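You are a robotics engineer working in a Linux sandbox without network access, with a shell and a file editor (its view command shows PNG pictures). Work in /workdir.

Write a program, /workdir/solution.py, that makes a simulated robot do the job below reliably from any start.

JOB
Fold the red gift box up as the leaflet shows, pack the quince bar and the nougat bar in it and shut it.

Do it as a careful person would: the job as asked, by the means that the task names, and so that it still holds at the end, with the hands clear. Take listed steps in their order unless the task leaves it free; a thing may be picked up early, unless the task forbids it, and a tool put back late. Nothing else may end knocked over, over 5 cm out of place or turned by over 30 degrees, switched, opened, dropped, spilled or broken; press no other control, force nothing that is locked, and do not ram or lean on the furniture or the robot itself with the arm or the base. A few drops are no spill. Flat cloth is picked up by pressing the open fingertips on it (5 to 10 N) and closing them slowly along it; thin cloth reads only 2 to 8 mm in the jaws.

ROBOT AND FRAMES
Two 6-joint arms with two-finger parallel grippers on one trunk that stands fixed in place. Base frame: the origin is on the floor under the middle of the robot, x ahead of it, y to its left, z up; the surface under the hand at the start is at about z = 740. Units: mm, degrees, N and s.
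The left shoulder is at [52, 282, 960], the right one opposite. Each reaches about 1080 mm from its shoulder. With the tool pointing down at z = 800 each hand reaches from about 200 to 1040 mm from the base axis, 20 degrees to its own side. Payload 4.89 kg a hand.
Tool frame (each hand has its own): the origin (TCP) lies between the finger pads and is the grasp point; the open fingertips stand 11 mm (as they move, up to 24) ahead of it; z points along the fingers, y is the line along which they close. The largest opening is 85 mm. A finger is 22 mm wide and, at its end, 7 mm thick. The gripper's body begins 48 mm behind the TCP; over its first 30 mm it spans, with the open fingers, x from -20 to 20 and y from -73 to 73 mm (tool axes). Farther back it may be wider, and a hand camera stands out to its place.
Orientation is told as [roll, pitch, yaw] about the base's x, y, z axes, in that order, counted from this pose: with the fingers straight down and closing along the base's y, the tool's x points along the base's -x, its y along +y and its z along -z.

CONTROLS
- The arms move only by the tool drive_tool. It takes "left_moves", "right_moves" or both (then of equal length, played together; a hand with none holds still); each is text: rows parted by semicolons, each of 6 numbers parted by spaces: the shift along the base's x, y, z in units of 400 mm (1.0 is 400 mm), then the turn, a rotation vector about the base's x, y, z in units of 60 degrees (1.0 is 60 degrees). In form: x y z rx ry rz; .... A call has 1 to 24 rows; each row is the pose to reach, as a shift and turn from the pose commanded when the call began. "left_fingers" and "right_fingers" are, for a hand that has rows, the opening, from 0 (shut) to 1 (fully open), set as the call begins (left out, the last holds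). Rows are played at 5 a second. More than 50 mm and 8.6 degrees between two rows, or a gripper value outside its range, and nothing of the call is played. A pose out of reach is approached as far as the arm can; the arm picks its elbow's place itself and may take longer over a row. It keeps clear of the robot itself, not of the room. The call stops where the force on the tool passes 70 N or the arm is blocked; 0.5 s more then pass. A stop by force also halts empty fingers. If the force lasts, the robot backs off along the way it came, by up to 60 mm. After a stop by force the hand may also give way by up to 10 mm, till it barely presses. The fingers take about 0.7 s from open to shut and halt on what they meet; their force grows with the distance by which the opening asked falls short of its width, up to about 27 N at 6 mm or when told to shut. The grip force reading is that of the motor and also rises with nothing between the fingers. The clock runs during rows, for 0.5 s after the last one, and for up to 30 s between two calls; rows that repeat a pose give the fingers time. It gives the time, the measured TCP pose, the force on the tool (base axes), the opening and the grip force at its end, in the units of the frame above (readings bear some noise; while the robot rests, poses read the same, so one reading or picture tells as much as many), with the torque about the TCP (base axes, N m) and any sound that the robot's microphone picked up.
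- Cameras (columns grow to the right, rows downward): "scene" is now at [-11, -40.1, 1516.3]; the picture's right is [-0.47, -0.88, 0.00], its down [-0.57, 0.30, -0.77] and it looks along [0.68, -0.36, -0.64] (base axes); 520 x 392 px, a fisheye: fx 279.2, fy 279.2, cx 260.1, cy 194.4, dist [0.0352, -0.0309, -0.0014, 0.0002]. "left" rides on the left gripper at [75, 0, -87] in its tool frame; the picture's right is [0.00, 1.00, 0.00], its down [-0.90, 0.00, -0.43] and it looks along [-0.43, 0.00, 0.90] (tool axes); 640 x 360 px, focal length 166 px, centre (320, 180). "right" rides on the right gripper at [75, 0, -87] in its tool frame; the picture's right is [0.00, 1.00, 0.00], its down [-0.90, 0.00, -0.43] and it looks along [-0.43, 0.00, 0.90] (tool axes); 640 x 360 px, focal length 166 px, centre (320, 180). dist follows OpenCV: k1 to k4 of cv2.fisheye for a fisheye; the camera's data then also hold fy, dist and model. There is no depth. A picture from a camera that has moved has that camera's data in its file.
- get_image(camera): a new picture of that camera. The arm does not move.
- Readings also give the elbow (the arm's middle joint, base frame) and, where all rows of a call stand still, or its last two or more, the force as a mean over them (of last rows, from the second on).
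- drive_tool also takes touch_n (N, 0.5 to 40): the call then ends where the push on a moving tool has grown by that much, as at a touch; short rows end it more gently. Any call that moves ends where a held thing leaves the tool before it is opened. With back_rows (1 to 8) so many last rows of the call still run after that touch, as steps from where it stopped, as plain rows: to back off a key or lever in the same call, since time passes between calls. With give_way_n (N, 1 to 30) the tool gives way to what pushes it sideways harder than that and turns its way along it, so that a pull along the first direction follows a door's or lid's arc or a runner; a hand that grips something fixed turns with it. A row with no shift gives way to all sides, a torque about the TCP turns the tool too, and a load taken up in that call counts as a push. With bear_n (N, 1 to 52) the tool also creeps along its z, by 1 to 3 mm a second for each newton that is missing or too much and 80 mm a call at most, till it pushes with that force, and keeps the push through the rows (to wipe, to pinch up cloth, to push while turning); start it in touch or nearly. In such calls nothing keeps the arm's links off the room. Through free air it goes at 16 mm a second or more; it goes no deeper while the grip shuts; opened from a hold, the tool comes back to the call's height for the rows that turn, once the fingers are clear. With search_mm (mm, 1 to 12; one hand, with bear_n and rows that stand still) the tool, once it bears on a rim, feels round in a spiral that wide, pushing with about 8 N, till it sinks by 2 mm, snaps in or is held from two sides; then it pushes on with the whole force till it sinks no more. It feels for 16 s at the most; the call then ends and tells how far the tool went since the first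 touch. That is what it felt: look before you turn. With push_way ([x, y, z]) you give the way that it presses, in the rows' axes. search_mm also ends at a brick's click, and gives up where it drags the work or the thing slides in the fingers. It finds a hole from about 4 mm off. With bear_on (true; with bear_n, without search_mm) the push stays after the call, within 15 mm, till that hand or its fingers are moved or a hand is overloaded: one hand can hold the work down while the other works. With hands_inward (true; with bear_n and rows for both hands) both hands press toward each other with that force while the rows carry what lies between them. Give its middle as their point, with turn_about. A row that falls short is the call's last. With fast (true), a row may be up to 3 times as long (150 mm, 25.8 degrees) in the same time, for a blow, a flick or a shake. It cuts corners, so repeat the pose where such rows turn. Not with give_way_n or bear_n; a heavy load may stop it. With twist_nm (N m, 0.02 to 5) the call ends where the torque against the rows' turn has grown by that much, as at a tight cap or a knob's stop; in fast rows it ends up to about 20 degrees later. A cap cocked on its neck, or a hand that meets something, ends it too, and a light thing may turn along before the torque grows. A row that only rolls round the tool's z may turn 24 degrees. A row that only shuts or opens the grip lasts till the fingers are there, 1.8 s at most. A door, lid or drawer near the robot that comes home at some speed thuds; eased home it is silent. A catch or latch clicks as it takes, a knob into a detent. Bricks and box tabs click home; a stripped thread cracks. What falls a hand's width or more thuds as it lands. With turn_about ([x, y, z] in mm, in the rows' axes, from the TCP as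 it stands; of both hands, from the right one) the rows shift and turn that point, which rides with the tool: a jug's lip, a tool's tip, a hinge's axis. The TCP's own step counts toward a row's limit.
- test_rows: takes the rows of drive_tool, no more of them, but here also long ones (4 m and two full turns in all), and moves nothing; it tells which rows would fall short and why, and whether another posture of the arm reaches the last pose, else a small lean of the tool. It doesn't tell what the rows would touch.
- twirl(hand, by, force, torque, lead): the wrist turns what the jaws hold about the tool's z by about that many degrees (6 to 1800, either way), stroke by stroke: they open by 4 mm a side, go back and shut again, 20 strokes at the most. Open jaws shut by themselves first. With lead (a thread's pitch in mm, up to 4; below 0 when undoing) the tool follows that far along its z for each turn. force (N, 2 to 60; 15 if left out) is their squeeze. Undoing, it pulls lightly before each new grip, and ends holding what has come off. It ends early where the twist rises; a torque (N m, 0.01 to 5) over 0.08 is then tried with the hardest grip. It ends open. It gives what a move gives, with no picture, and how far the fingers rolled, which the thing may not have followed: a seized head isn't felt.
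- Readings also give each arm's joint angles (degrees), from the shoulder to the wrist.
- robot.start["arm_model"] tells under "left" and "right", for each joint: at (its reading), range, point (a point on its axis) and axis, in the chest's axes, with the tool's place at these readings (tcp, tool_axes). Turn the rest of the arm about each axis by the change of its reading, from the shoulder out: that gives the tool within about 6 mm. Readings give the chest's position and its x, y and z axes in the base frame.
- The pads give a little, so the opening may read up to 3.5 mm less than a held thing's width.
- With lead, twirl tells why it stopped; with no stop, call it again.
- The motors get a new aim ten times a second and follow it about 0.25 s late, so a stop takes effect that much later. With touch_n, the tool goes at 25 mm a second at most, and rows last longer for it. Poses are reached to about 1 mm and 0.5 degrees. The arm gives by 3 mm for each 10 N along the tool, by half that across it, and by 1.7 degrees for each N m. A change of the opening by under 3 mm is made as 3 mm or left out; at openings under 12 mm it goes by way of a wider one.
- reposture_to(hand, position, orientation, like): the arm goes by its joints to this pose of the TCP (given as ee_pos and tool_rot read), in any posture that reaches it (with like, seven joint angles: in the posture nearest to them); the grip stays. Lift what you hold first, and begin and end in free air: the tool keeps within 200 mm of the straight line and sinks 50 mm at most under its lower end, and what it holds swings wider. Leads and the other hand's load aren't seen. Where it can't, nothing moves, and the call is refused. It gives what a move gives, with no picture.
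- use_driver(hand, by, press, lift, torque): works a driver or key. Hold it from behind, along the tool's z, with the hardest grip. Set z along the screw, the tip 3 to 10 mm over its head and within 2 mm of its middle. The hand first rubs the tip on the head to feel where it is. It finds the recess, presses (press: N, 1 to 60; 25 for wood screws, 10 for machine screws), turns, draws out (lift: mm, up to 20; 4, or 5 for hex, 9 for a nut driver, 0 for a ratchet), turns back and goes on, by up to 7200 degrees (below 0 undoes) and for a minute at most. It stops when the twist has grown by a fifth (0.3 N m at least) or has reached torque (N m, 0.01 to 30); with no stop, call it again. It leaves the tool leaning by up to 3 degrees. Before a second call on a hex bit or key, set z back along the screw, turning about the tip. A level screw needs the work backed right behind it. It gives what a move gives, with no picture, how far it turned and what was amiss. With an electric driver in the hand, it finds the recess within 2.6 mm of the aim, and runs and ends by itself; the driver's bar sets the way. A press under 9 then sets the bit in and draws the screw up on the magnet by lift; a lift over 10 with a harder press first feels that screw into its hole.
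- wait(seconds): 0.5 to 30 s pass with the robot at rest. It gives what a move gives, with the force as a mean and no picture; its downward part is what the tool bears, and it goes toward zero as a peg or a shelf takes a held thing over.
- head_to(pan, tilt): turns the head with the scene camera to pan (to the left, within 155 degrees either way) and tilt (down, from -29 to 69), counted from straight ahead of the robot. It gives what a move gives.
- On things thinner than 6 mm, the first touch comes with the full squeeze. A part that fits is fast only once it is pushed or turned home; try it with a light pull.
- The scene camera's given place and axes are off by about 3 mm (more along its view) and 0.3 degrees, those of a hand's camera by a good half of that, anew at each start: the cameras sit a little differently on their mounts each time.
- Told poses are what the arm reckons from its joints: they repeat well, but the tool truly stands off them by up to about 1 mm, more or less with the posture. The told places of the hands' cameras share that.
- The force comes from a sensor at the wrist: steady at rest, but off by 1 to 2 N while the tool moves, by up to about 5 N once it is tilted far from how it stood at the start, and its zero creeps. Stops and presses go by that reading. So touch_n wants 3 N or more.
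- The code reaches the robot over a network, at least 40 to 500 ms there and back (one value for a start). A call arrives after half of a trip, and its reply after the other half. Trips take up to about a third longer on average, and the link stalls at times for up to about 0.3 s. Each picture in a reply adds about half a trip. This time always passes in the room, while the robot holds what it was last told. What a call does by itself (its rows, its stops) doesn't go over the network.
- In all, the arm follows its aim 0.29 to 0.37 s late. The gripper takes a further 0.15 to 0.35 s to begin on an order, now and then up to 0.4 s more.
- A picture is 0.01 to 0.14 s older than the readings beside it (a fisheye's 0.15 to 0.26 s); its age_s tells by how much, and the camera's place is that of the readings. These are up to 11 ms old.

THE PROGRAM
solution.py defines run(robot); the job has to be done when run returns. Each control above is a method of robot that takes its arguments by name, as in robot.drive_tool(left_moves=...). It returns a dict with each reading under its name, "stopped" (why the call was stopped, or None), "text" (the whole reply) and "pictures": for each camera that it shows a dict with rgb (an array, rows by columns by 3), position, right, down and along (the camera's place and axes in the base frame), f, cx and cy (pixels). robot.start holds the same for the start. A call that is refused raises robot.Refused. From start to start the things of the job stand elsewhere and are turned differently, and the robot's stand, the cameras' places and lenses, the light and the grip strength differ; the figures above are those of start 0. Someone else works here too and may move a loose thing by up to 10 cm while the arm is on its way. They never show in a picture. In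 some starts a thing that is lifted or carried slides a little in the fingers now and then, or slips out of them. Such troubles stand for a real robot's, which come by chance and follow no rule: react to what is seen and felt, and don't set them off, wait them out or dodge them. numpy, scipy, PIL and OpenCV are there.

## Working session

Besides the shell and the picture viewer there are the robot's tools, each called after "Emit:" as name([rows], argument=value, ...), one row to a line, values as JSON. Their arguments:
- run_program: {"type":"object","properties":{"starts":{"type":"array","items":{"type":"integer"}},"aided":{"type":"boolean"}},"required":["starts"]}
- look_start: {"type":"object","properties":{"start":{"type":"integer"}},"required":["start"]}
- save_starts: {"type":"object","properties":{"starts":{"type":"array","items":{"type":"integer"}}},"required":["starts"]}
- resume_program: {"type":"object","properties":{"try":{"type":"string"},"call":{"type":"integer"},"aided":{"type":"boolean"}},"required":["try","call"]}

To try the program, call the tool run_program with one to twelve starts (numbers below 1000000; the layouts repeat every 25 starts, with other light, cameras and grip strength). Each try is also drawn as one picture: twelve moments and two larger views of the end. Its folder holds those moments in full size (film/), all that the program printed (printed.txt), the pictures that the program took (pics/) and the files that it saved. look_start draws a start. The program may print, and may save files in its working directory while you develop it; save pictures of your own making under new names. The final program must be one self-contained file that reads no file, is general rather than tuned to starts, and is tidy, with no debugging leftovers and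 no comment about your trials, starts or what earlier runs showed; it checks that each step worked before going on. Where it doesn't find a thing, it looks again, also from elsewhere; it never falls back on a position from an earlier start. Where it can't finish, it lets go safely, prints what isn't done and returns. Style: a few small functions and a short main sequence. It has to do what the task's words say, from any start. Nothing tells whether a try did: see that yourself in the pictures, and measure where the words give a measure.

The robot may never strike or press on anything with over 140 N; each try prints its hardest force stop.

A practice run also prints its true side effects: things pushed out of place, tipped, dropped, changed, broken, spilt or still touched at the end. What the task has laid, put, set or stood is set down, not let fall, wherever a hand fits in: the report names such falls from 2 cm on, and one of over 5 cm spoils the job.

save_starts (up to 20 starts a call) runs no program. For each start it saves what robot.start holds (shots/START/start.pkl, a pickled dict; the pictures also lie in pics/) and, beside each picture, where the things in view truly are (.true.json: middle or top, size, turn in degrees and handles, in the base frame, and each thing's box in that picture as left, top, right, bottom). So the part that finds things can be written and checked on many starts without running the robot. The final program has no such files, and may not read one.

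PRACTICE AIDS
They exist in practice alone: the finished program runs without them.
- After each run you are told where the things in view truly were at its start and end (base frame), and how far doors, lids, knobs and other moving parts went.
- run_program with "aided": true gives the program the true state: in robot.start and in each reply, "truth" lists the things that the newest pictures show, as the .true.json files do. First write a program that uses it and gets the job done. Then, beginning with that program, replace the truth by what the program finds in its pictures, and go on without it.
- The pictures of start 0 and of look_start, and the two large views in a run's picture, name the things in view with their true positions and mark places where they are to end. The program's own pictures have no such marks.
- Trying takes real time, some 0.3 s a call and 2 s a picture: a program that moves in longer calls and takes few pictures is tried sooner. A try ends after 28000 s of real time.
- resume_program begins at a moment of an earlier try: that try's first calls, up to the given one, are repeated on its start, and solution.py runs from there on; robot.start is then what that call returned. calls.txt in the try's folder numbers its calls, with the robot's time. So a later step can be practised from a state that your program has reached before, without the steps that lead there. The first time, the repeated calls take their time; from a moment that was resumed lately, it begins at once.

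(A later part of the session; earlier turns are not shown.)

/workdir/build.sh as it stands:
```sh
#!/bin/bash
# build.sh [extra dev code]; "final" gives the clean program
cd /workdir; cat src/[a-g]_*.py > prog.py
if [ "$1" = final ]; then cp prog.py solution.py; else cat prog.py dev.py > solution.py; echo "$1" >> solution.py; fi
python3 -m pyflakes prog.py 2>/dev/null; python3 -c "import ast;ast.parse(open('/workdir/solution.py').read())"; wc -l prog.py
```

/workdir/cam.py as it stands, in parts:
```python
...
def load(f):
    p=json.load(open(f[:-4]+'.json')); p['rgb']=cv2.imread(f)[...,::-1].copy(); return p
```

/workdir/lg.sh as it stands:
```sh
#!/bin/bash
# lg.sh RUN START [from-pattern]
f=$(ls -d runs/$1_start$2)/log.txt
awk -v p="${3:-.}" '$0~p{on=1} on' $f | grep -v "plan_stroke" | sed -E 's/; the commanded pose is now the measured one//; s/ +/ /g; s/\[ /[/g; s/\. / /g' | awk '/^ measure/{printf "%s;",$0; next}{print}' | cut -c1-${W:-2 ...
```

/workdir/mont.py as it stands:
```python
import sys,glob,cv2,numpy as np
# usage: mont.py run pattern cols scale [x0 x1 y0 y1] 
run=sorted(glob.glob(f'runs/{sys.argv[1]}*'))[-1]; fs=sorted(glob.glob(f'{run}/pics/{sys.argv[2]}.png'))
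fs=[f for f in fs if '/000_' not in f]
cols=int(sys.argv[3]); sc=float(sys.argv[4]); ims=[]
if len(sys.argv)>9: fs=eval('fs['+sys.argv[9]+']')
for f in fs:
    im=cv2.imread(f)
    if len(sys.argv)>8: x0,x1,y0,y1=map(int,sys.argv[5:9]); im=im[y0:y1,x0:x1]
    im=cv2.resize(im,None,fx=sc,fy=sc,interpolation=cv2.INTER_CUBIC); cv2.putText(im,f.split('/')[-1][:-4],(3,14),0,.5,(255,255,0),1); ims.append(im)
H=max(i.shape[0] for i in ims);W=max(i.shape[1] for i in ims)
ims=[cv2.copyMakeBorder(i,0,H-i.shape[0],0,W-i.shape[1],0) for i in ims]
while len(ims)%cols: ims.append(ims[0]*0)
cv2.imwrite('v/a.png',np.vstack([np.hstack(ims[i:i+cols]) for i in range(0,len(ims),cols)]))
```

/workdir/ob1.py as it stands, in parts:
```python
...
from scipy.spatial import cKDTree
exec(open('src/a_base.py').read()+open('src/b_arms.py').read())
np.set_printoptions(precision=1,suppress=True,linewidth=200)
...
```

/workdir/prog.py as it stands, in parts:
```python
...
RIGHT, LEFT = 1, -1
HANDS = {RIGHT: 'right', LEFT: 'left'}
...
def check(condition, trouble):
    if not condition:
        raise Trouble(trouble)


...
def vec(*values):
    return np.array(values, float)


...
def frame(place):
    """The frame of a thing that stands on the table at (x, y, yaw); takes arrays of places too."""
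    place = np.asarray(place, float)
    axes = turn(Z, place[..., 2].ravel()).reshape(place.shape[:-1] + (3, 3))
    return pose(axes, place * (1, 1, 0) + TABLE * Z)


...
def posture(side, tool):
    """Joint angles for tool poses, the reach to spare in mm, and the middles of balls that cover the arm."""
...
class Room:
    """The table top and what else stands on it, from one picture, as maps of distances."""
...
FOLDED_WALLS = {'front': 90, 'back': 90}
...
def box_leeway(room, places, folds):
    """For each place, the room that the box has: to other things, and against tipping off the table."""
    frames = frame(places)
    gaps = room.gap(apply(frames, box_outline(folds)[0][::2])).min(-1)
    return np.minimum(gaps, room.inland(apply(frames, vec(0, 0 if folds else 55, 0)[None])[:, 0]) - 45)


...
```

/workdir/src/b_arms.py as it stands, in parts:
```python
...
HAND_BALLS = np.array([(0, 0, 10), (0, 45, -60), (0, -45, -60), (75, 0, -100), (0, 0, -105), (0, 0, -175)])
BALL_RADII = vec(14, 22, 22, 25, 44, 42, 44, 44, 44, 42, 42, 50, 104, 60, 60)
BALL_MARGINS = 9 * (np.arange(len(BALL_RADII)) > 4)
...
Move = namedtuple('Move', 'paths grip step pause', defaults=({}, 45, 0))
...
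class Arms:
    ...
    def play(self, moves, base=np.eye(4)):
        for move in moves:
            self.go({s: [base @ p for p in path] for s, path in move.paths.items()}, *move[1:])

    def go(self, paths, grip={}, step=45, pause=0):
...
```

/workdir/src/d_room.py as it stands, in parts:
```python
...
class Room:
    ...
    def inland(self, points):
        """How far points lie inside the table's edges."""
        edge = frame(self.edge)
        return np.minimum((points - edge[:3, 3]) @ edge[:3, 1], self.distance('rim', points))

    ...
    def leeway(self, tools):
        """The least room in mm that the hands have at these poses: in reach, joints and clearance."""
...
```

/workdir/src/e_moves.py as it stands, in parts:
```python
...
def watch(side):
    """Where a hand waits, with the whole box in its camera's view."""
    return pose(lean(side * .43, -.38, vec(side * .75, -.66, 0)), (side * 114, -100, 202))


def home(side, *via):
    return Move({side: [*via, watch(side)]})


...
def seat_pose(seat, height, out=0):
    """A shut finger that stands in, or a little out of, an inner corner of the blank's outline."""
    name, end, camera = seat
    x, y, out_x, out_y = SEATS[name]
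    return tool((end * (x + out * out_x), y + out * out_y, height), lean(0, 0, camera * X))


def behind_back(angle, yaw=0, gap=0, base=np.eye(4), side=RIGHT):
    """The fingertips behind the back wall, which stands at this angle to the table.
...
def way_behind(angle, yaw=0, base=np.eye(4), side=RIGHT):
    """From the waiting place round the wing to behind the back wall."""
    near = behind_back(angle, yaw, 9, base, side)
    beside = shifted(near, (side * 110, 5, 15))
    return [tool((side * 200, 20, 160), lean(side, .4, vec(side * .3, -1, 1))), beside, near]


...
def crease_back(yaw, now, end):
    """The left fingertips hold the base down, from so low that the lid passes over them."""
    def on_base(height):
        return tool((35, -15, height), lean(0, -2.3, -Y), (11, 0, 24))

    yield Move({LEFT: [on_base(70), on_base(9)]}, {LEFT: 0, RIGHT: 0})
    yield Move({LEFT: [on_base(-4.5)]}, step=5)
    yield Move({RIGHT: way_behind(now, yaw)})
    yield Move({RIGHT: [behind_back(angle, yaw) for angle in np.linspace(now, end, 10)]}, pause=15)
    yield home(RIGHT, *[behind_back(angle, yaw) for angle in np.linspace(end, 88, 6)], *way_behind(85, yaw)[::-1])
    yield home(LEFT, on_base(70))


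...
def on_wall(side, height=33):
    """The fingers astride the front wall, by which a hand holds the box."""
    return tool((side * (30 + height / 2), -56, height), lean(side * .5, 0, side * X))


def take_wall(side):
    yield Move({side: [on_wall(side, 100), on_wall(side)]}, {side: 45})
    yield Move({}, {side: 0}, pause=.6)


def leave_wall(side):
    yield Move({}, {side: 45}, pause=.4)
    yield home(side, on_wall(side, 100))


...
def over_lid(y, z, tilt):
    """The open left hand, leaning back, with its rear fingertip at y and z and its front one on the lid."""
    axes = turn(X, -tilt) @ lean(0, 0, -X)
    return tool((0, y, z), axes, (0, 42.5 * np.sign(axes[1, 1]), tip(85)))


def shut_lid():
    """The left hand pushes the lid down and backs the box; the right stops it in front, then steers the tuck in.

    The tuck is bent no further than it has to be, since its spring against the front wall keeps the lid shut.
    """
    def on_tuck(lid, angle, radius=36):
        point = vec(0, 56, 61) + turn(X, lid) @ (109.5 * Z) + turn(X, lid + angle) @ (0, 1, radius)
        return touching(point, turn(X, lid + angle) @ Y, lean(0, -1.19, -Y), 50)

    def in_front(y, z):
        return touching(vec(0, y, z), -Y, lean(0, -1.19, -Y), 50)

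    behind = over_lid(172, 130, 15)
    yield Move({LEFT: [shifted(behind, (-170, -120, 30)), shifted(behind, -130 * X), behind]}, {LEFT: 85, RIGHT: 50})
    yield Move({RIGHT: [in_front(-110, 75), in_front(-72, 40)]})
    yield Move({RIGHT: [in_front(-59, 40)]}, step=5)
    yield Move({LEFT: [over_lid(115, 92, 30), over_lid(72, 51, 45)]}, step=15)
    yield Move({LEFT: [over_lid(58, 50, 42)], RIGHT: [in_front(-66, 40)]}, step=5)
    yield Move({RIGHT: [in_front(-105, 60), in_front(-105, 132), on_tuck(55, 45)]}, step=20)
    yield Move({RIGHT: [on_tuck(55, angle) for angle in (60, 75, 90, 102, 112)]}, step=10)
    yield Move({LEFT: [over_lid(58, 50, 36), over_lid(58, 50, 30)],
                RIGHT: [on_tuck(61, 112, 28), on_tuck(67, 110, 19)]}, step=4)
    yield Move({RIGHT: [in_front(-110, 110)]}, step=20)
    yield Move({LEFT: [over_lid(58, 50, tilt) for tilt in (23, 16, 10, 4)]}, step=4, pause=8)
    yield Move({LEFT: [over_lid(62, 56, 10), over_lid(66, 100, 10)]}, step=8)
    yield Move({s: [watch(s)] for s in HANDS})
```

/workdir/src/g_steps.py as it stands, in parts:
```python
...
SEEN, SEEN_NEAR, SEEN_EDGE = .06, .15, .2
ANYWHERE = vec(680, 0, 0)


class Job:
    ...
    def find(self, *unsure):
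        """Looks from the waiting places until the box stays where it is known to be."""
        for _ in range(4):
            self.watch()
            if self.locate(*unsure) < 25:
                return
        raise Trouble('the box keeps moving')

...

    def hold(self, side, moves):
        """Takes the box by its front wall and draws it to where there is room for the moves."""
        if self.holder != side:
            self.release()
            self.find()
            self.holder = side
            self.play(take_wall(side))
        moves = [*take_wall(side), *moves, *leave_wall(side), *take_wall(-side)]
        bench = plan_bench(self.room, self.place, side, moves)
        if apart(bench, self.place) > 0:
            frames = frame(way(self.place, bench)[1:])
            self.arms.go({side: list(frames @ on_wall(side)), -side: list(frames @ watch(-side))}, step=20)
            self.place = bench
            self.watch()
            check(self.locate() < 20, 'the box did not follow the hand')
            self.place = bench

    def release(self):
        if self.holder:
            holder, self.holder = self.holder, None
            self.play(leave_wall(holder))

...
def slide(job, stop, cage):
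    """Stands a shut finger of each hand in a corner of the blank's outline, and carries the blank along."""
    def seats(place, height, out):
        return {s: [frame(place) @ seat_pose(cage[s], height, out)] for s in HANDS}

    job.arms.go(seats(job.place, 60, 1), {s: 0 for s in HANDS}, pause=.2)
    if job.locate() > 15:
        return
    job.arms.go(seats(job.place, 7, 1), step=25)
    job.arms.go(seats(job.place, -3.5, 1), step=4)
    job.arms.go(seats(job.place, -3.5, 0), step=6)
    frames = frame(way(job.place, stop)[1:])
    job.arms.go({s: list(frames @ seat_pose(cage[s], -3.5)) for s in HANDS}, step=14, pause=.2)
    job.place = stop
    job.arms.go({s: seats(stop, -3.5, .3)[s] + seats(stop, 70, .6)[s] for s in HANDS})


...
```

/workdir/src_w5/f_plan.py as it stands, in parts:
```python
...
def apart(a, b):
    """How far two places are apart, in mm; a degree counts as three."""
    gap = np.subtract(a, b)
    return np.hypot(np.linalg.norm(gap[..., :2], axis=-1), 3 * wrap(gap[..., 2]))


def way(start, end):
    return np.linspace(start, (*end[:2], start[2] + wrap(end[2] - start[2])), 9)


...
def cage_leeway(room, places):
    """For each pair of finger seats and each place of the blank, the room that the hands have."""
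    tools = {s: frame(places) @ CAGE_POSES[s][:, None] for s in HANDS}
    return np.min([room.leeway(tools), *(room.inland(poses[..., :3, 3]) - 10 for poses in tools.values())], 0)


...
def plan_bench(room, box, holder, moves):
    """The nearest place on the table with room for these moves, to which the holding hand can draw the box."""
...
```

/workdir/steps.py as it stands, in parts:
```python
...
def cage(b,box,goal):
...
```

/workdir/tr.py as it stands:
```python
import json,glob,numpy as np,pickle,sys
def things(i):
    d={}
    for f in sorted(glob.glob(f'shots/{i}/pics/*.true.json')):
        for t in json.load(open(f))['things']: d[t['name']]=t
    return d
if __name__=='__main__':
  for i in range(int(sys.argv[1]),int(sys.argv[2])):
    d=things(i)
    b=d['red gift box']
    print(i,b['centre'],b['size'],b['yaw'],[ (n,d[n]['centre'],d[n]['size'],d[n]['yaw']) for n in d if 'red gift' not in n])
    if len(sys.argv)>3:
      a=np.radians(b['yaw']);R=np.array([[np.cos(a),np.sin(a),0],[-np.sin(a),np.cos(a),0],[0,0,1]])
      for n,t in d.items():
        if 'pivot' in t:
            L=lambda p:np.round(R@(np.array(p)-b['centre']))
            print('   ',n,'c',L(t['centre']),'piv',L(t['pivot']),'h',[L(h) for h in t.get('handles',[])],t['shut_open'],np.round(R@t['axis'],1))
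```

```bash
cd /workdir && python3 - <<'E'
def sub(p,a,b):
    s=open(p).read(); assert s.count(a)==1,(p,a,s.count(a)); open(p,'w').write(s.replace(a,b))
sub('src/b_arms.py','50, 104, 60, 60)','50, 100, 60, 60)')
sub('src/e_moves.py','''    yield Move({LEFT: [on_base(70), on_base(9)]}, {LEFT: 0, RIGHT: 0})
    yield Move({LEFT: [on_base(-4.5)]}, step=5)
    yield Move({RIGHT: way_behind(now, yaw)})
    yield Move({RIGHT: [behind_back(angle, yaw) for angle in np.linspace(now, end, 10)]}, pause=15)
    yield home(RIGHT, *[behind_back(angle, yaw) for angle in np.linspace(end, 88, 6)], *way_behind(85, yaw)[::-1])
    yield home(LEFT, on_base(70))
''','''    entry = way_behind(now, yaw)
    yield Move({RIGHT: entry[:1]}, {LEFT: 0, RIGHT: 0})
    yield Move({LEFT: [on_base(70), on_base(9)]})
    yield Move({LEFT: [on_base(-4.5)]}, step=5)
    yield Move({RIGHT: entry[1:]})
    yield Move({RIGHT: [behind_back(angle, yaw) for angle in np.linspace(now, end, 10)]}, pause=15)
    yield Move({RIGHT: [behind_back(angle, yaw) for angle in np.linspace(end, 88, 6)] + way_behind(85, yaw)[::-1]})
    yield home(LEFT, on_base(70))
    yield home(RIGHT)
''')
sub('src/e_moves.py','''    yield Move({LEFT: [over_lid(58, 50, 42)], RIGHT: [in_front(-66, 40)]}, step=5)
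    yield Move({RIGHT: [in_front(-105, 60), in_front(-105, 132), on_tuck(55, 45)]}, step=20)
    yield Move({RIGHT: [on_tuck(55, angle) for angle in (60, 75, 90, 102, 112)]}, step=10)
''','''    yield Move({LEFT: [over_lid(58, 50, 42)]}, step=5, pause=1)
    yield Move({RIGHT: [in_front(-112, 60), in_front(-112, 142), in_front(-75, 142)]}, step=20)
    yield Move({RIGHT: [on_tuck(55, angle) for angle in (60, 75, 90, 102, 112)]}, step=10)
''')
sub('src/f_plan.py','''    return np.min([room.leeway(tools), *(room.inland(poses[..., :3, 3]) - 10 for poses in tools.values())], 0)
''','''    uncrossed = (tools[LEFT] - tools[RIGHT])[..., 1, 3] + 40
    return np.min([room.leeway(tools), uncrossed, *(room.inland(tools[s][..., :3, 3]) - 10 for s in HANDS)], 0)
''')
sub('src/g_steps.py','''    frames = frame(way(job.place, stop)[1:])
    job.arms.go({s: list(frames @ seat_pose(cage[s], -3.5)) for s in HANDS}, step=14, pause=.2)
    job.place = stop
    job.arms.go({s: seats(stop, -3.5, .3)[s] + seats(stop, 70, .6)[s] for s in HANDS})
''','''    beyond = stop + np.clip(way(job.place, stop)[-1] - job.place, -SLACK, SLACK)
    frames = frame(way(job.place, beyond)[1:])
    job.arms.go({s: list(frames @ seat_pose(cage[s], -3.5)) for s in HANDS}, step=14, pause=.2)
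    job.place = stop
    job.arms.go({s: seats(beyond, -3.5, .3)[s] + seats(stop, 70, .6)[s] for s in HANDS})
''')
sub('src/g_steps.py','''ANYWHERE = vec(680, 0, 0)
''','''ANYWHERE = vec(680, 0, 0)
SLACK = vec(2.5, 2.5, 2)
''')
s=open('src/g_steps.py').read(); i=s.index('    def hold(self'); j=s.index('    def release(self')
s=s[:i]+'''    def take(self, side):
        if self.holder != side:
            self.release()
            self.find()
            self.holder = side
            self.play(take_wall(side))

    def hold(self, side, moves):
        """Takes the box by its front wall, draws it to where there is room for the moves, and takes it afresh."""
        self.take(side)
        bench = plan_bench(self.room, self.place, side, [*take_wall(side), *moves, *leave_wall(side), *take_wall(-side)])
        if apart(bench, self.place) > 0:
            frames = frame(way(self.place, bench)[1:])
            self.arms.go({side: list(frames @ on_wall(side)), -side: list(frames @ watch(-side))}, step=20)
            self.place = bench
            self.release()
            self.take(side)
            check(apart(self.place, bench) < 40, 'the box did not follow the hand')

'''+s[j:]
open('src/g_steps.py','w').write(s)
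E
./build.sh; python3 tp1.py | cut -c1-170; ./lg.sh 031 31 | grep -B4 -A3 "70" | grep -B4 -A3 stopped | head -30
```

```text
1232 prog.py
0 [ 759.   97. -157.] st [ 674.  178. -135.] (25, 'ltable0', 13) -> [ 701.  153. -146.] w+1f+1 32 -> [ 674.  178. -135.] w+1w+1 45 0.6
1 [731. 124. -25.] st [ 647.  207. -135.] (16, 'rgap2', 14) -> [757. 123. -31.] f+1w+1 5 -> [ 674.  180. -108.] f+1w+1 25 -> [ 647.  207. -135.] w+1w+1 71 0.9
2 [ 707.   56. -102.] st [ 673.  168. -135.] (25, 'ltable0', 13) -> [ 673.  168. -135.] w+1w+1 71 0.3
3 [ 691.   93. -160.] st [ 682.  175. -135.] (25, 'ltable0', 13) -> [ 682.  175. -135.] w+1w+1 25 0.3
4 [ 801.  239. -172.] st [ 685.  250. -134.] (-1, 'rgap2', 14) -> [ 724.  245. -148.] w+1f-1 24 -> [ 685.  250. -134.] w+1w+1 29 0.6
5 [775. 216. -46.] st [664. 129. -90.] (-6, 'rjoint2', 15) -> [656. 187. -74.] f+1w+1 13 -> [664. 129. -90.] w+1w+1 10 0.6
6 [681. -30. -64.] st [ 699.  118. -135.] (25, 'ltable0', 13) -> [ 699.  118. -135.] w+1w+1 45 0.3
7 [ 769.  100. -149.] st [ 728.  148. -135.] (14, 'rgap2', 14) -> [ 721.  139. -155.] w+1f+1 27 -> [ 728.  148. -135.] w+1w+1 18 0.5
8 [692.  79. -53.] st [ 671.  232. -135.] (5, 'pair6-12', 26) -> [ 698.  217. -112.] f+1w+1 25 -> [ 671.  232. -135.] w+1w+1 58 0.7
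9 [820. 145. -12.] st [ 683.  243. -135.] (1, 'pair6-12', 26) -> [751. 134. -31.] f+1l+1 4 -> [ 690.  248. -106.] f+1l+1 7 -> [ 683.  243. -135.] w+1w+1 48 0.9
10 [ 775.  -39. -139.] st [ 734.  155. -135.] (25, 'ltable0', 13) -> [ 694.   42. -136.] w+1f+1 21 -> [ 734.  155. -135.] w+1w+1 20 0.6
11 [ 703.  223. -128.] st [ 621.  251. -135.] (3, 'rgap0', 14) -> [ 621.  251. -135.] w+1w+1 46 0.3
12 [ 773.   22. -134.] st [ 735.  158. -135.] (21, 'rgap2', 7) -> [ 707.   87. -148.] w+1f+1 33 -> [ 735.  158. -135.] w+1w+1 14 0.6
13 [ 764.   14. -177.] st [ 686.  182. -135.] (25, 'ltable0', 13) -> [ 713.  118. -176.] w-1w+1 17 -> [ 686.  182. -135.] w+1w+1 21 0.6
14 [780. 149.  63.] st [ 641.  212. -135.] (14, 'rgap2', 14) -> [863. 209. 111.] w+1f+1 45 -> [670. 188. 185.] w+1w+1 18 -> [ 641.  212. -135.] w+1w+1 44 1.6
15 [ 726.  197. -105.] st [ 641.  206. -135.] (20, 'ljoint2', 21) -> [ 641.  206. -135.] w+1w+1 42 0.3
16 [664. 102. -21.] st [ 635.  204. -135.] (14, 'rgap2', 14) -> [693.  59. -39.] f+1l+1 22 -> [ 648.  160. -109.] f-1w+1 34 -> [ 635.  204. -135.] w+1w+1 71 0.9
17 [ 747.  171. -156.] st [ 612.  255. -135.] (5, 'ljoint2', 21) -> [ 696.  201. -147.] w+1f+1 58 -> [ 612.  255. -135.] w+1w+1 57 0.6
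18 [ 803.  122. -137.] st [ 708.  204. -135.] (14, 'rgap2', 14) -> [ 724.  167. -143.] w+1f+1 22 -> [ 708.  204. -135.] w+1w+1 30 0.6
19 [722. 109. 150.] st [ 649.  208. -135.] (15, 'rgap2', 14) -> [684. 161. 181.] w+1w+1 32 -> [ 649.  208. -135.] w+1w+1 43 0.6
20 [ 724.  121. -117.] st [ 648.  204. -135.] (14, 'rgap2', 14) -> [ 648.  204. -135.] w+1w+1 50 0.3
21 [ 698.   91. -123.] st [ 626.  183. -135.] (14, 'ljoint2', 21) -> [ 626.  183. -135.] w+1w+1 55 0.3
22 [ 790.   65. -139.] st [ 715.  203. -135.] (16, 'pair6-12', 26) -> [ 719.  143. -139.] w+1f+1 26 -> [ 715.  203. -135.] w+1w+1 29 0.5
23 [ 743.  113. -158.] st [ 651.  210. -135.] (14, 'rgap2', 14) -> [ 714.  150. -148.] w+1f+1 71 -> [ 651.  210. -135.] w+1w+1 31 0.6
24 [778.  44. -23.] st [ 663.  154. -135.] (14, 'rgap2', 14) -> [719. 106. -85.] f-1w+1 19 -> [ 663.  154. -135.] w+1w+1 29 0.5
 >> 1112.4 heard: click, click
#7 lock the right side wall call 554
 t1121 at [733 86 -74.] moved 1 q0.40 err [-0.4 -0.5 0.2] fw=90 liw=90 low=90 lwt=90 rbe=89 rfe=88
 plan_bench [733.4 86.3 -123.8] 39
 >> 1133.3 stopped in row 8 (left hand): the force on the tool passed its limit at 70 N (the readings are from after the stop)
TROUBLE Trouble('stopped in row 8 (left hand): the force on the tool passed its limit at 70 N (the readings are from after the stop)') call 563
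#7 lock the right side wall call 565
 t1142 at [733 86 -108.] moved 102 q0.36 err [-0.2 -1 -0.8] fw=91 liw=90 lwt=90 rbe=88 rfe=88
 t1147 at [735 87 -108.] moved 2 q0.42 err [-1.4 0.4 -0.7] fw=91 liw=90 low=90 lwt=90 rbe=88 rfe=88
```

```bash
cd /workdir && cat > q10.py <<'E'
from prog import *
import pickle,tp1
np.set_printoptions(precision=0,suppress=True,linewidth=200)
d=pickle.load(open('runs/031_start31/state_6.pkl','rb')); room=Room.__new__(Room); room.__dict__.update(d['room'])
for p in way(vec(733,86,-74),vec(733,86,-124)):
    print(p,posture(-1,frame(p)@on_wall(-1))[0],posture(1,frame(p)@watch(1))[0],tp1.why(room,take_wall(LEFT),p,2)[:2],box_leeway(room,p[None],FOLDED_WALLS))
E
python3 q10.py; grep -n "^56[0-5] " runs/031_start31/calls.txt | cut -c1-200; ./lg.sh 031 28 '#5' | head -12
```

```text
[733.  86. -74.] [  6.  36. 106. 153.  65. -66.] [ 12.  26.  99. 144.  67. -48.] [(104, 'ltable0', 0), (160, 'ljoint4', 0)] [63.]
[733.  86. -80.] [  4.  37. 104. 147.  64. -74.] [ 14.  24. 102. 149.  70. -40.] [(104, 'ltable0', 0), (157, 'ljoint4', 0)] [63.]
[733.  86. -86.] [  4.  37. 101. 142.  64. -82.] [ 17.  23. 105. 153.  73. -32.] [(104, 'ltable0', 0), (155, 'ljoint4', 0)] [63.]
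[733.  86. -93.] [  3.  38.  98. 136.  63. -90.] [ 19.  23. 106. 156.  77. -24.] [(104, 'ltable0', 0), (154, 'ljoint4', 0)] [63.]
[733.  86. -99.] [  2.  39.  95. 131.  64. -97.] [ 22.  23. 107. 158.  81. -15.] [(104, 'ltable0', 0), (155, 'ljoint4', 0)] [63.]
[ 733.   86. -105.] [   2.   41.   91.  125.   64. -105.] [ 25.  23. 107. 159.  86.  -7.] [(104, 'ltable0', 0), (157, 'ljoint4', 0)] [63.]
[ 733.   86. -112.] [   2.   42.   87.  120.   65. -111.] [ 28.  23. 106. 159.  91.   1.] [(104, 'ltable0', 0), (159, 'ljoint4', 0)] [63.]
[ 733.   86. -118.] [   2.   44.   83.  115.   66. -118.] [ 31.  24. 104. 158.  95.   9.] [(104, 'ltable0', 0), (158, 'pair1-7', 0)] [63.]
[ 733.   86. -124.] [   2.   46.   78.  110.   68. -124.] [ 34.  26. 102. 156. 100.  17.] [(104, 'ltable0', 0), (136, 'pair6-12', 0)] [63.]
560:560 1122.2 s get_image
561:561 1127.5 s drive_tool
562:562 1129.8 s drive_tool
563:563 1133.3 s drive_tool
564:564 1135.6 s drive_tool
565:565 1138.3 s drive_tool
#5 fold the left ears in call 102
 t245 at [708 142 -136.] moved 3 q0.36 err [2.2 2.7 0.2] fw=88 rbe=88 rfe=89
 plan_bench [683.3 116.6 -115.8] 28
 t258 at [697 114 -120.] moved 19 q0.10 err [-1.7 12.4 -4.2] bw=76 fw=89 rbe=88 rfe=89 row=7
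 >> 276.6 stopped in row 15 (left hand): the force on the tool passed its limit at 71 N (the readings are from after the stop)
TROUBLE Trouble('stopped in row 15 (left hand): the force on the tool passed its limit at 71 N (the readings are from after the stop)') call 120
#5 fold the left ears in call 122
 t284 at [645 -3 -84.] moved 158 q0.21 err [4.3 1.9 0 ] bw=76 fw=88 lbe=-3 liw=48 low=-11 lwt=12 rbe=87 rfe=88
 t288 at [646 2 -85.] moved 6 q0.22 err [-1.1 3 -0.6] fw=88 liw=48 low=-11 lwt=12 rbe=87 rfe=88 row=3
 plan_bench [645.9 2.4 -84.6] 57
 measure share ('back ear', -1) 0.21; measure share ('front ear', -1) 0.0; measure ('back', 114); t320 held q0.05 err [-17.7 -4 1.7] bw=3 fw=88 lbe=88 lfe=94 liw=36 lwt=26 rbe=86 rfe=88
#6 lock the left side wall call 144
```

```bash
cd /workdir && (timeout 560 python3 mock2.py $(seq 0 24) > mock.out 2>&1; cat mock.out | cut -c1-150 | awk '/^[0-9]+$/{printf "\n%s:",$0; next}{gsub(/ +/," "); gsub(/carry_out>/,""); printf "%s;",$0}' | cut -c1-900); ./build.sh "
VERBOSE=True
def run(robot):
    job=resumed(Counting(robot),'031_start33',12); d=pickle.load(open('/workdir/runs/031_start33/state_13.pkl','rb')); job.folds,job.place,job.holder=d['folds'],d['place'],d['holder']
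    job.hold(LEFT,[*leave_wall(LEFT),*shut_lid()])
    job.release(); job.find(); job.folds.update({'lid': 90, 'tuck': 90})
    filmed(job,shut_lid(),'scene')
    job.find()
    for side in HANDS: job.card_share(side, grid([-side * 80], both_ways(45, 5), [75]))
"
```

```text
0: call 172 pack>carry 4 / 5 (-16, 'rgap0'); call 173 pack>carry 1 / 4 (-16, 'rgap0'); call 174 pack>carry 1 / 5 (-2, 'rgap0'); call 185 pack>carry 4 / 5 (-15, 'rgap0'); call 186 pack>carry 1 / 4 (-15, 'rgap0'); call 187 pack>carry 1 / 5 (-2, 'rgap0');The box is folded, packed and shut.; calls 243 time 578;
1: call 188 pack>carry 4 / 5 (-16, 'rgap0'); call 189 pack>carry 1 / 4 (-16, 'rgap0'); call 190 pack>carry 1 / 5 (-2, 'rgap0'); call 202 pack>carry 4 / 5 (-15, 'rgap0'); call 203 pack>carry 1 / 4 (-15, 'rgap0'); call 204 pack>carry 1 / 5 (-2, 'rgap0');The box is folded, packed and shut.; calls 267 time 634;
2: call 171 pack>carry 4 / 5 (-16, 'rgap0'); call 172 pack>carry 1 / 4 (-16, 'rgap0'); call 173 pack>carry 1 / 5 (-2, 'rgap0'); call 184 pack>carry 4 / 5 (-15, 'rgap0'); call 185 pack>carry 1 / 4 (-15, 'rgap0'); call 186 pack>carry 1 / 5 (-2, 'rgap0');The box is folded, packed and shut.; calls 248 time 584;
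3: call 171 pack>carry 4 / 5 (-16, 'rgap0'); call 172 pack>carry 1 / 4 (-16, 'rgap0'); call 173 pack>carry 1 / 5 (-2, 'rgap0'); call 184 pack>carry 4 / 5 (-15, 'rgap0'); call 185 pack>carry 1 / 4 (-15, 'rgap0'); call 186 pack>carry 1 / 5 (-2, 'rgap0'); call 225 fold_lid_wing 10 / 10 (-26, 'rgap8'); call 226 fold_lid_wing 1 / 9 (-15, 'rgap8'); call 236 close_lid 8 / 8 (-2, 'pair6-12'); call 238 close_lid 10 / 10 (-23, 'pair6-12'); call 239 close_lid 1 / 10 (-20, 'pair6-12');The box is folded, packed and shut.; calls 248 time 590;
4: call 34 crease_wall 8 / 8 (-1, 'rgap2'); call 57 fold_ears>hold>take 8 / 8 (0, 'pair6-12'); call 58 fold_ears>hold>take 1 / 4 (0, 'pair6-12'); call 59 fold_ears 13 / 13 (-13, 'rgap2'); call 60 fold_ears 3 / 17 (-13, 'rgap2'); call 66 fold_ears>measure>watch 8 / 9 (0, 'pair6-12'); call 67 fold_ears>hold>take>release 1 / 3 (0, 'pair6-12'); call 172 pack>carry 4 / 5 (-16, 'rgap0'); call 173 pack>carry 1 / 4 (-16, 'rgap0'); call 174 pack>carry 1 / 5 (-2, 'rgap0'); call 185 pack>carry 4 / 5 (-15, 'rgap0'); call 186 pack>carry 1 / 4 (-15, 'rgap0'); call 187 pack>carry 1 / 5 (-2, 'rgap0'); call 226 fold_lid_wing 10 / 10 (-58, 'rgap8'); call 227 fold_lid_wing 1 / 9 (-48, 'rgap8'); call 228 fold_lid_wing 1 / 5 (-15, 'rgap8'); call 229 fold_lid_wing 1 / 3 (-15, 'rgap8'); call 230 fold_lid_wing 1 / 10 (-16, 'rgap8'); call 237 close_lid 8 / 8 (-17, 'pair6-12'); call 238 close_lid 1 / 9 (-10, 'pai
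5: call 20 start_back_wall 8 / 8 (1, 'rreach0'); call 21 start_back_wall 10 / 10 (2, 'rreach0'); call 34 crease_wall 7 / 8 (-2, 'rgap2'); call 35 crease_wall 4 / 20 (-6, 'rjoint2'); call 172 pack>carry 4 / 5 (-16, 'rgap0'); call 173 pack>carry 1 / 4 (-16, 'rgap0'); call 174 pack>carry 1 / 5 (-2, 'rgap0'); call 185 pack>carry 4 / 5 (-15, 'rgap0'); call 186 pack>carry 1 / 4 (-15, 'rgap0'); call 187 pack>carry 1 / 5 (-2, 'rgap0'); call 226 fold_lid_wing 9 / 10 (-17, 'rreach0'); call 227 fold_lid_wing 1 / 9 (-3, 'rreach0');The box is folded, packed and shut.; calls 249 time 588;
6: call 165 pack>carry 4 / 5 (-16, 'rgap0'); call 166 pack>carry 1 / 4 (-16, 'rgap0'); call 167 pack>carry 1 / 5 (-2, 'rgap0'); call 178 pack>carry 4 / 5 (-15, 'rgap0'); call 179 pack>carry 1 / 4 (-15, 'rgap0'); call 180 pack>carry 1 / 5 (-2, 'rgap0');The box is folded, packed and shut.; calls 242 time 577;
7: call 172 pack>carry 4 / 5 (-16, 'rgap0'); call 173 pack>carry 1 / 4 (-16, 'rgap0'); call 174 pack>carry 1 / 5 (-2, 'rgap0'); call 186 pack>carry 4 / 5 (-15, 'rgap0'); call 187 pack>carry 1 / 4 (-15, 'rgap0'); call 188 pack>carry 1 / 5 (-2, 'rgap0'); jump close_lid right [12. 25. 6. 35. 13. 15.]; call 236 close_lid 4 / 9 (-19, 'rjoint2'); call 248 close_lid 2 / 7 (-14, 'rjoint2');The box is folded, packed and shut.; calls 250 time 596;
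8: call 179 pack>carry 4 / 5 (-16, 'rgap0'); call 180 pack>carry 1 / 4 (-16, 'rgap0'); call 181 pack>carry 1 / 5 (-2, 'rgap0'); call 192 pack>carry 4 / 5 (-15, 'rgap0'); call 193 pack>carry 1 / 4 (-15, 'rgap0'); call 194 pack>carry 1 / 5 (-2, 'rgap0'); call 233 fold_lid_wing 7 / 10 (-18, 'rgap6'); call 234 fold_lid_wing 6 / 9 (-15, 'rgap8'); call 237 fold_lid_wing 2 / 10 (-12, 'rgap8');The box is folded, packed and shut.; calls 256 time 603;
9: call 3 start_back_wall>slide_to_edge>slide 10 / 11 (0, 'lreach0'); call 4 start_back_wall>slide_to_edge>slide 1 / 3 (2, 'lreach0'); call 67 fold_ears>hold>take 8 / 8 (1, 'pair6-12'); call 68 fold_ears>hold>take 1 / 4 (1, 'pair6-12'); call 188 pack>carry 4 / 5 (-16, 'rgap0'); call 189 pack>carry 1 / 4 (-16, 'rgap0'); call 190 pack>carry 1 / 5 (-2, 'rgap0'); call 201 pack>carry 4 / 5 (-15, 'rgap0'); call 202 pack>carry 1 / 4 (-15, 'rgap0'); call 203 pack>carry 1 / 5 (-2, 'rgap0');The box is folded, packed and shut.; calls 265 time 626;
10: call 178 pack>carry 4 / 5 (-16, 'rgap0'); call 179 pack>carry 1 / 4 (-16, 'rgap0'); call 180 pack>carry 1 / 5 (-2, 'rgap0'); call 191 pack>carry 4 / 5 (-15, 'rgap0'); call 192 pack>carry 1 / 4 (-15, 'rgap0'); call 193 pack>carry 1 / 5 (-2, 'rgap0');The box is folded, packed and shut.; calls 255 time 604;
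11: call 165 pack>carry 4 / 5 (-16, 'rgap0'); call 166 pack>carry 1 / 4 (-16, 'rgap0'); call 167 pack>carry 1 / 5 (-2, 'rgap0'); call 178 pack>carry 4 / 5 (-15, 'rgap0'); call 179 pack>carry 1 / 4 (-15, 'rgap0'); call 180 pack>carry 1 / 5 (-2, 'rgap0');The box is folded, packed and shut.; calls 242 time 575;
12: call 178 pack>carry 4 / 5 (-16, 'rgap0'); call 179 pack>carry 1 / 4 (-16, 'rgap0'); call 180 pack>carry 1 / 5 (-2, 'rgap0'); call 191 pack>carry 4 / 5 (-15, 'rgap0'); call 192 pack>carry 1 / 4 (-15, 'rgap0'); call 193 pack>carry 1 / 5 (-2, 'rgap0');The box is folded, packed and shut.; calls 255 time 604;
13: call 172 pack>carry 4 / 5 (-16, 'rgap0'); call 173 pack>carry 1 / 4 (-16, 'rgap0'); call 174 pack>carry 1 / 5 (-2, 'rgap0'); call 185 pack>carry 4 / 5 (-15, 'rgap0'); call 186 pack>carry 1 / 4 (-15, 'rgap0'); call 187 pack>carry 1 / 5 (-2, 'rgap0');The box is folded, packed and shut.; calls 249 time 590;
14: call 180 pack>carry 4 / 5 (-16, 'rgap0'); call 181 pack>carry 1 / 4 (-16, 'rgap0'); call 182 pack>carry 1 / 5 (-2, 'rgap0'); call 193 pack>carry 4 / 5 (-15, 'rgap0'); call 194 pack>carry 1 / 4 (-15, 'rgap0'); call 195 pack>carry 1 / 5 (-2, 'rgap0'); call 247 close_lid 10 / 10 (0, 'pair6-12');The box is folded, packed and shut.; calls 257 time 611;
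15: call 165 pack>carry 4 / 5 (-16, 'rgap0'); call 166 pack>carry 1 / 4 (-16, 'rgap0'); call 167 pack>carry 1 / 5 (-2, 'rgap0'); call 178 pack>carry 4 / 5 (-15, 'rgap0'); call 179 pack>carry 1 / 4 (-15, 'rgap0'); call 180 pack>carry 1 / 5 (-2, 'rgap0');The box is folded, packed and shut.; calls 242 time 575;
16: call 188 pack>carry 4 / 5 (-16, 'rgap0'); call 189 pack>carry 1 / 4 (-16, 'rgap0'); call 190 pack>carry 1 / 5 (-2, 'rgap0'); call 201 pack>carry 4 / 5 (-15, 'rgap0'); call 202 pack>carry 1 / 4 (-15, 'rgap0'); call 203 pack>carry 1 / 5 (-2, 'rgap0');The box is folded, packed and shut.; calls 265 time 629;
17: call 178 pack>carry 4 / 5 (-16, 'rgap0'); call 179 pack>carry 1 / 4 (-16, 'rgap0'); call 180 pack>carry 1 / 5 (-2, 'rgap0'); call 191 pack>carry 4 / 5 (-15, 'rgap0'); call 192 pack>carry 1 / 4 (-15, 'rgap0'); call 193 pack>carry 1 / 5 (-2, 'rgap0');The box is folded, packed and shut.; calls 255 time 604;
18: call 138 fold_side 16 / 18 (-9, 'rgap6'); call 142 fold_side 16 / 18 (-9, 'rgap6'); call 146 fold_side 16 / 18 (-9, 'rgap6'); call 178 pack>carry 4 / 5 (-16, 'rgap0'); call 179 pack>carry 1 / 4 (-16, 'rgap0'); call 180 pack>carry 1 / 5 (-2, 'rgap0'); call 191 pack>carry 4 / 5 (-15, 'rgap0'); call 192 pack>carry 1 / 4 (-15, 'rgap0'); call 193 pack>carry 1 / 5 (-2, 'rgap0'); call 232 fold_lid_wing 9 / 10 (-36, 'rgap6'); call 233 fold_lid_wing 1 / 9 (-21, 'rgap8'); call 240 close_lid 13 / 13 (-11, 'lreach0'); call 241 close_lid 1 / 9 (-11, 'lreach0'); call 242 close_lid 1 / 3 (-11, 'lreach0'); call 243 close_lid 8 / 8 (-43, 'lreach0'); call 244 close_lid 1 / 9 (-36, 'lreach0'); call 245 close_lid 1 / 10 (-17, 'lreach0'); call 246 close_lid 1 / 10 (-17, 'lreach0'); call 247 close_lid 1 / 4 (-4, 'lreach0');The box is folded, packed and shut.; calls 255 time 601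;
19: call 172 pack>carry 4 / 5 (-16, 'rgap0'); call 173 pack>carry 1 / 4 (-16, 'rgap0'); call 174 pack>carry 1 / 5 (-2, 'rgap0'); call 185 pack>carry 4 / 5 (-15, 'rgap0'); call 186 pack>carry 1 / 4 (-15, 'rgap0'); call 187 pack>carry 1 / 5 (-2, 'rgap0');The box is folded, packed and shut.; calls 249 time 592;
20: call 171 pack>carry 4 / 5 (-16, 'rgap0'); call 172 pack>carry 1 / 4 (-16, 'rgap0'); call 173 pack>carry 1 / 5 (-2, 'rgap0'); call 184 pack>carry 4 / 5 (-15, 'rgap0'); call 185 pack>carry 1 / 4 (-15, 'rgap0'); call 186 pack>carry 1 / 5 (-2, 'rgap0');The box is folded, packed and shut.; calls 248 time 587;
21: call 171 pack>carry 4 / 5 (-16, 'rgap0'); call 172 pack>carry 1 / 4 (-16, 'rgap0'); call 173 pack>carry 1 / 5 (-2, 'rgap0'); call 184 pack>carry 4 / 5 (-15, 'rgap0'); call 185 pack>carry 1 / 4 (-15, 'rgap0'); call 186 pack>carry 1 / 5 (-2, 'rgap0');The box is folded, packed and shut.; calls 248 time 585;
22: call 178 pack>carry 4 / 5 (-16, 'rgap0'); call 179 pack>carry 1 / 4 (-16, 'rgap0'); call 180 pack>carry 1 / 5 (-2, 'rgap0'); call 191 pack>carry 4 / 5 (-15, 'rgap0'); call 192 pack>carry 1 / 4 (-15, 'rgap0'); call 193 pack>carry 1 / 5 (-2, 'rgap0');The box is folded, packed and shut.; calls 255 time 602;
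23: call 178 pack>carry 4 / 5 (-16, 'rgap0'); call 179 pack>carry 1 / 4 (-16, 'rgap0'); call 180 pack>carry 1 / 5 (-2, 'rgap0'); call 191 pack>carry 4 / 5 (-15, 'rgap0'); call 192 pack>carry 1 / 4 (-15, 'rgap0'); call 193 pack>carry 1 / 5 (-2, 'rgap0');The box is folded, packed and shut.; calls 255 time 600;
24: call 179 pack>carry 4 / 5 (-16, 'rgap0'); call 180 pack>carry 1 / 4 (-16, 'rgap0'); call 181 pack>carry 1 / 5 (-2, 'rgap0'); call 192 pack>carry 4 / 5 (-15, 'rgap0'); call 193 pack>carry 1 / 4 (-15, 'rgap0'); call 194 pack>carry 1 / 5 (-2, 'rgap0'); call 233 fold_lid_wing 9 / 10 (-15, 'rgap6');The box is folded, packed and shut.; calls 256 time 604;
1232 prog.py
```

Emit:
resume_program(try="runs/031_start33", call=312, aided=true)

```text
start 33: the program ran to its end; ended at 636 s after 47 calls; force stops 0; side effects: none; picture: runs/039_start33/film.png
truly, at the start (base frame, mm): red gift box middle [692.0, 79.0, 741.0], turned -53.0 degrees; quince bar middle [536.0, -91.0, 757.0], turned 37.0 degrees; red gift box inside top [696.0, 82.0, 742.0], turned -53.0 degrees; nougat bar middle [489.0, -21.0, 756.0], turned 30.0 degrees; red gift box left lid wing middle [768.0, 267.0, 741.0], turned to 0.0 degrees (shut 90.0, open 0.0); red gift box left back ear middle [693.0, 221.0, 741.0], turned to 0.0 degrees (shut 90.0, open 0.0); red gift box left inner wall middle [582.0, 228.0, 741.0], turned to -0.0 degrees (shut 90.0, open 0.0); red gift box left wall top middle [601.0, 202.0, 741.0], turned to -0.0 degrees (shut 90.0, open 0.0); red gift box left outer wall middle [620.0, 176.0, 741.0], turned to -0.0 degrees (shut 90.0, open 0.0); red gift box right front ear middle [692.0, -62.0, 741.0], turned to -0.0 degrees (shut 90.0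, open 0.0); red gift box lid middle [830.0, 181.0, 741.0], turned to 0.0 degrees (shut 90.0, open 0.0); red gift box back wall middle [762.0, 131.0, 741.0], turned to -0.0 degrees (shut 90.0, open 0.0); red gift box tuck flap middle [895.0, 230.0, 741.0], turned to -0.0 degrees (shut 90.0, open 0.0); sweets board middle [512.0, -56.0, 744.0], turned 34.0 degrees; red gift box right inner wall middle [803.0, -69.0, 741.0], turned to 0.0 degrees (shut 90.0, open 0.0); red gift box right wall top middle [784.0, -44.0, 741.0], turned to 0.0 degrees (shut 90.0, open 0.0)
truly, at the end (base frame, mm): red gift box middle [671.0, 171.0, 741.0], turned -77.0 degrees; quince bar middle [670.0, 198.0, 751.0], turned 12.0 degrees; red gift box inside top [675.0, 172.0, 742.0], turned -77.0 degrees; nougat bar middle [683.0, 143.0, 750.0], turned 12.0 degrees; red gift box tuck flap middle [611.0, 158.0, 855.0], turned to 49.7 degrees (shut 90.0, open 0.0); red gift box right lid wing middle [685.0, 90.0, 814.0], turned to 90.8 degrees (shut 90.0, open 0.0); red gift box left lid wing middle [649.0, 251.0, 814.0], turned to 88.9 degrees (shut 90.0, open 0.0); red gift box right wall top middle [691.0, 85.0, 801.0], turned to 86.4 degrees (shut 90.0, open 0.0); red gift box left wall top middle [652.0, 258.0, 801.0], turned to 86.3 degrees (shut 90.0, open 0.0); red gift box lid middle [681.0, 173.0, 832.0], turned to 55.1 degrees (shut 90.0, open 0.0); red gift box right outer wall middle [691.0, 82.0, 771.0], turned to 89.6 degrees (shut 90.0, open 0.0); red gift box left outer wall middle [651.0, 260.0, 771.0], turned to 89.6 degrees (shut 90.0, open 0.0); red gift box front wall middle [617.0, 159.0, 771.0], turned to 90.7 degrees (shut 90.0, open 0.0); sweets board middle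 [512.0, -56.0, 744.0], turned 34.0 degrees; red gift box back wall middle [726.0, 183.0, 771.0], turned to 90.6 degrees (shut 90.0, open 0.0)
truly, parts that move: red gift box left lid wing turns from 90 (shut) to 0 (open) degrees: 0 at the start, 0 to 101.9 on the way, 88.9 at the end; red gift box left back ear turns from 90 (shut) to 0 (open) degrees: 0 at the start, 0 to 0 on the way, 0 at the end; red gift box left inner wall turns from 90 (shut) to 0 (open) degrees: -0 at the start, -0 to 93 on the way, 93 at the end; red gift box left wall top turns from 90 (shut) to 0 (open) degrees: -0 at the start, -0 to 89.7 on the way, 86.3 at the end; red gift box left outer wall turns from 90 (shut) to 0 (open) degrees: -0 at the start, -0 to 89.6 on the way, 89.6 at the end; red gift box right front ear turns from 90 (shut) to 0 (open) degrees: -0 at the start, -0 to -0 on the way, -0 at the end; red gift box lid turns from 90 (shut) to 0 (open) degrees: 0 at the start, -2.9 to 87.4 on the way, 55.1 at the end; red gift box back wall turns from 90 (shut) to 0 (open) degrees: -0 at the start, -0 to 91.3 on the way, 90.6 at the end
```

```bash
cd /workdir && W=200 ./lg.sh 039 33 | tail -34; python3 mont.py 039 '*scene' 4 2.2 130 330 90 250 '-12:'
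```

```text
  t590 L [1 -1 -1.] 2.1 R [-0 -0 0.] 84.9 fw=90 llw=91
  t591 L [0 -1 -1.] 44.7 R [-0 -0 0.] 84.9 llw=87 l=-3
  t594 L [2 -2 -0.] 44.7 R [-0 -0 0.] 84.9 llw=86
  t595 L [2 -2 0.] 84.9 R [0 -0 1.] 84.9 
 t594 at [669 169 -77.] moved 4 q0.36 err [1.3 1.4 -0.4] fw=90 liw=90 llw=86 low=90 lwt=90 riw=90 rlw=91 row=90 rwt=90 tf=58
  t600 L [-1 -0 -1.] 84.9 R [-0 -0 0.] 50.1 
 F [-1.3 -1.4 0.4] bw=89 fw=90 liw=90 llw=86 low=90 lwt=90 riw=90 rlw=91 row=90 rwt=90 tf=58
  t602 L [-2 -0 -1.] 84.9 R [1 1 -1.] 50.1 
 F [-1.3 -1.4 0.4] 
  t604 L [-1 0 -0.] 84.9 R [2 1 -1.] 50.1 
 F [-1.3 -1.4 0.4] 
  t606 L [-1 -1 -0.] 84.9 R [1 1 -1.] 50.1 bw=91 llw=87 l=38
 F [-1.3 -1.4 0.4] bw=91 llw=87 l=39
  t608 L [-1 -2 0.] 85.2 R [2 1 -1.] 50.1 fw=91 llw=88 l=50
 F [-1.5 -2.4 0.4] fw=91 llw=88 l=50
  t611 L [-2 -1 0.] 85.2 R [2 1 -1.] 50.1 
 F [-1.5 -2.4 0.4] 
  t614 L [-1 -1 -0.] 85.2 R [-1 2 1.] 50.1 l=53 tf=108
 F [-2.3 2.9 0.4] l=53 tf=108
  t615 L [1 -1 9.] 86.4 R [1 -0 -0.] 50.1 fw=86 l=61 tf=100
 F [-1.1 3.7 0.4] fw=86 l=61 tf=100
  t617 L [1 -1 9.] 86.4 R [2 1 -0.] 50.1 fw=85 tf=98
 F [-1.1 3.7 0.4] fw=85 tf=98
  t622 L [0 1 12.] 87.3 R [2 1 -0.] 50.1 fw=91 liw=93 llw=89 lwt=86 l=87 riw=93 rwt=86 tf=50
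  t626 L [1 1 11.] 87.3 R [2 1 -1.] 50.1 
  t629 L [1 2 11.] 87.3 R [2 1 -1.] 50.1 
 F [-1.4 2.7 0.4] fw=91 liw=93 llw=89 lwt=86 l=87 riw=93 rwt=86 tf=50
  t631 L [1 -0 -0.] 84.9 R [2 1 -1.] 50.1 l=56
 F [-1.4 2.7 0.4] l=56
  t633 L [3 -2 -1.] 84.9 R [0 -1 0.] 50.1 l=55
 F [-1.4 2.7 0.4] l=55
  t635 L [2 -1 -1.] 84.9 R [1 0 0.] 84.9 
 t634 at [673 171 -77.] moved 5 q0.27 err [0.3 2.1 -0.1] bw=91 fw=91 liw=93 llw=89 low=90 lwt=86 l=55 rlw=91 row=90 rwt=86 tf=50
 measure share 0.84; measure share 0.89;
```

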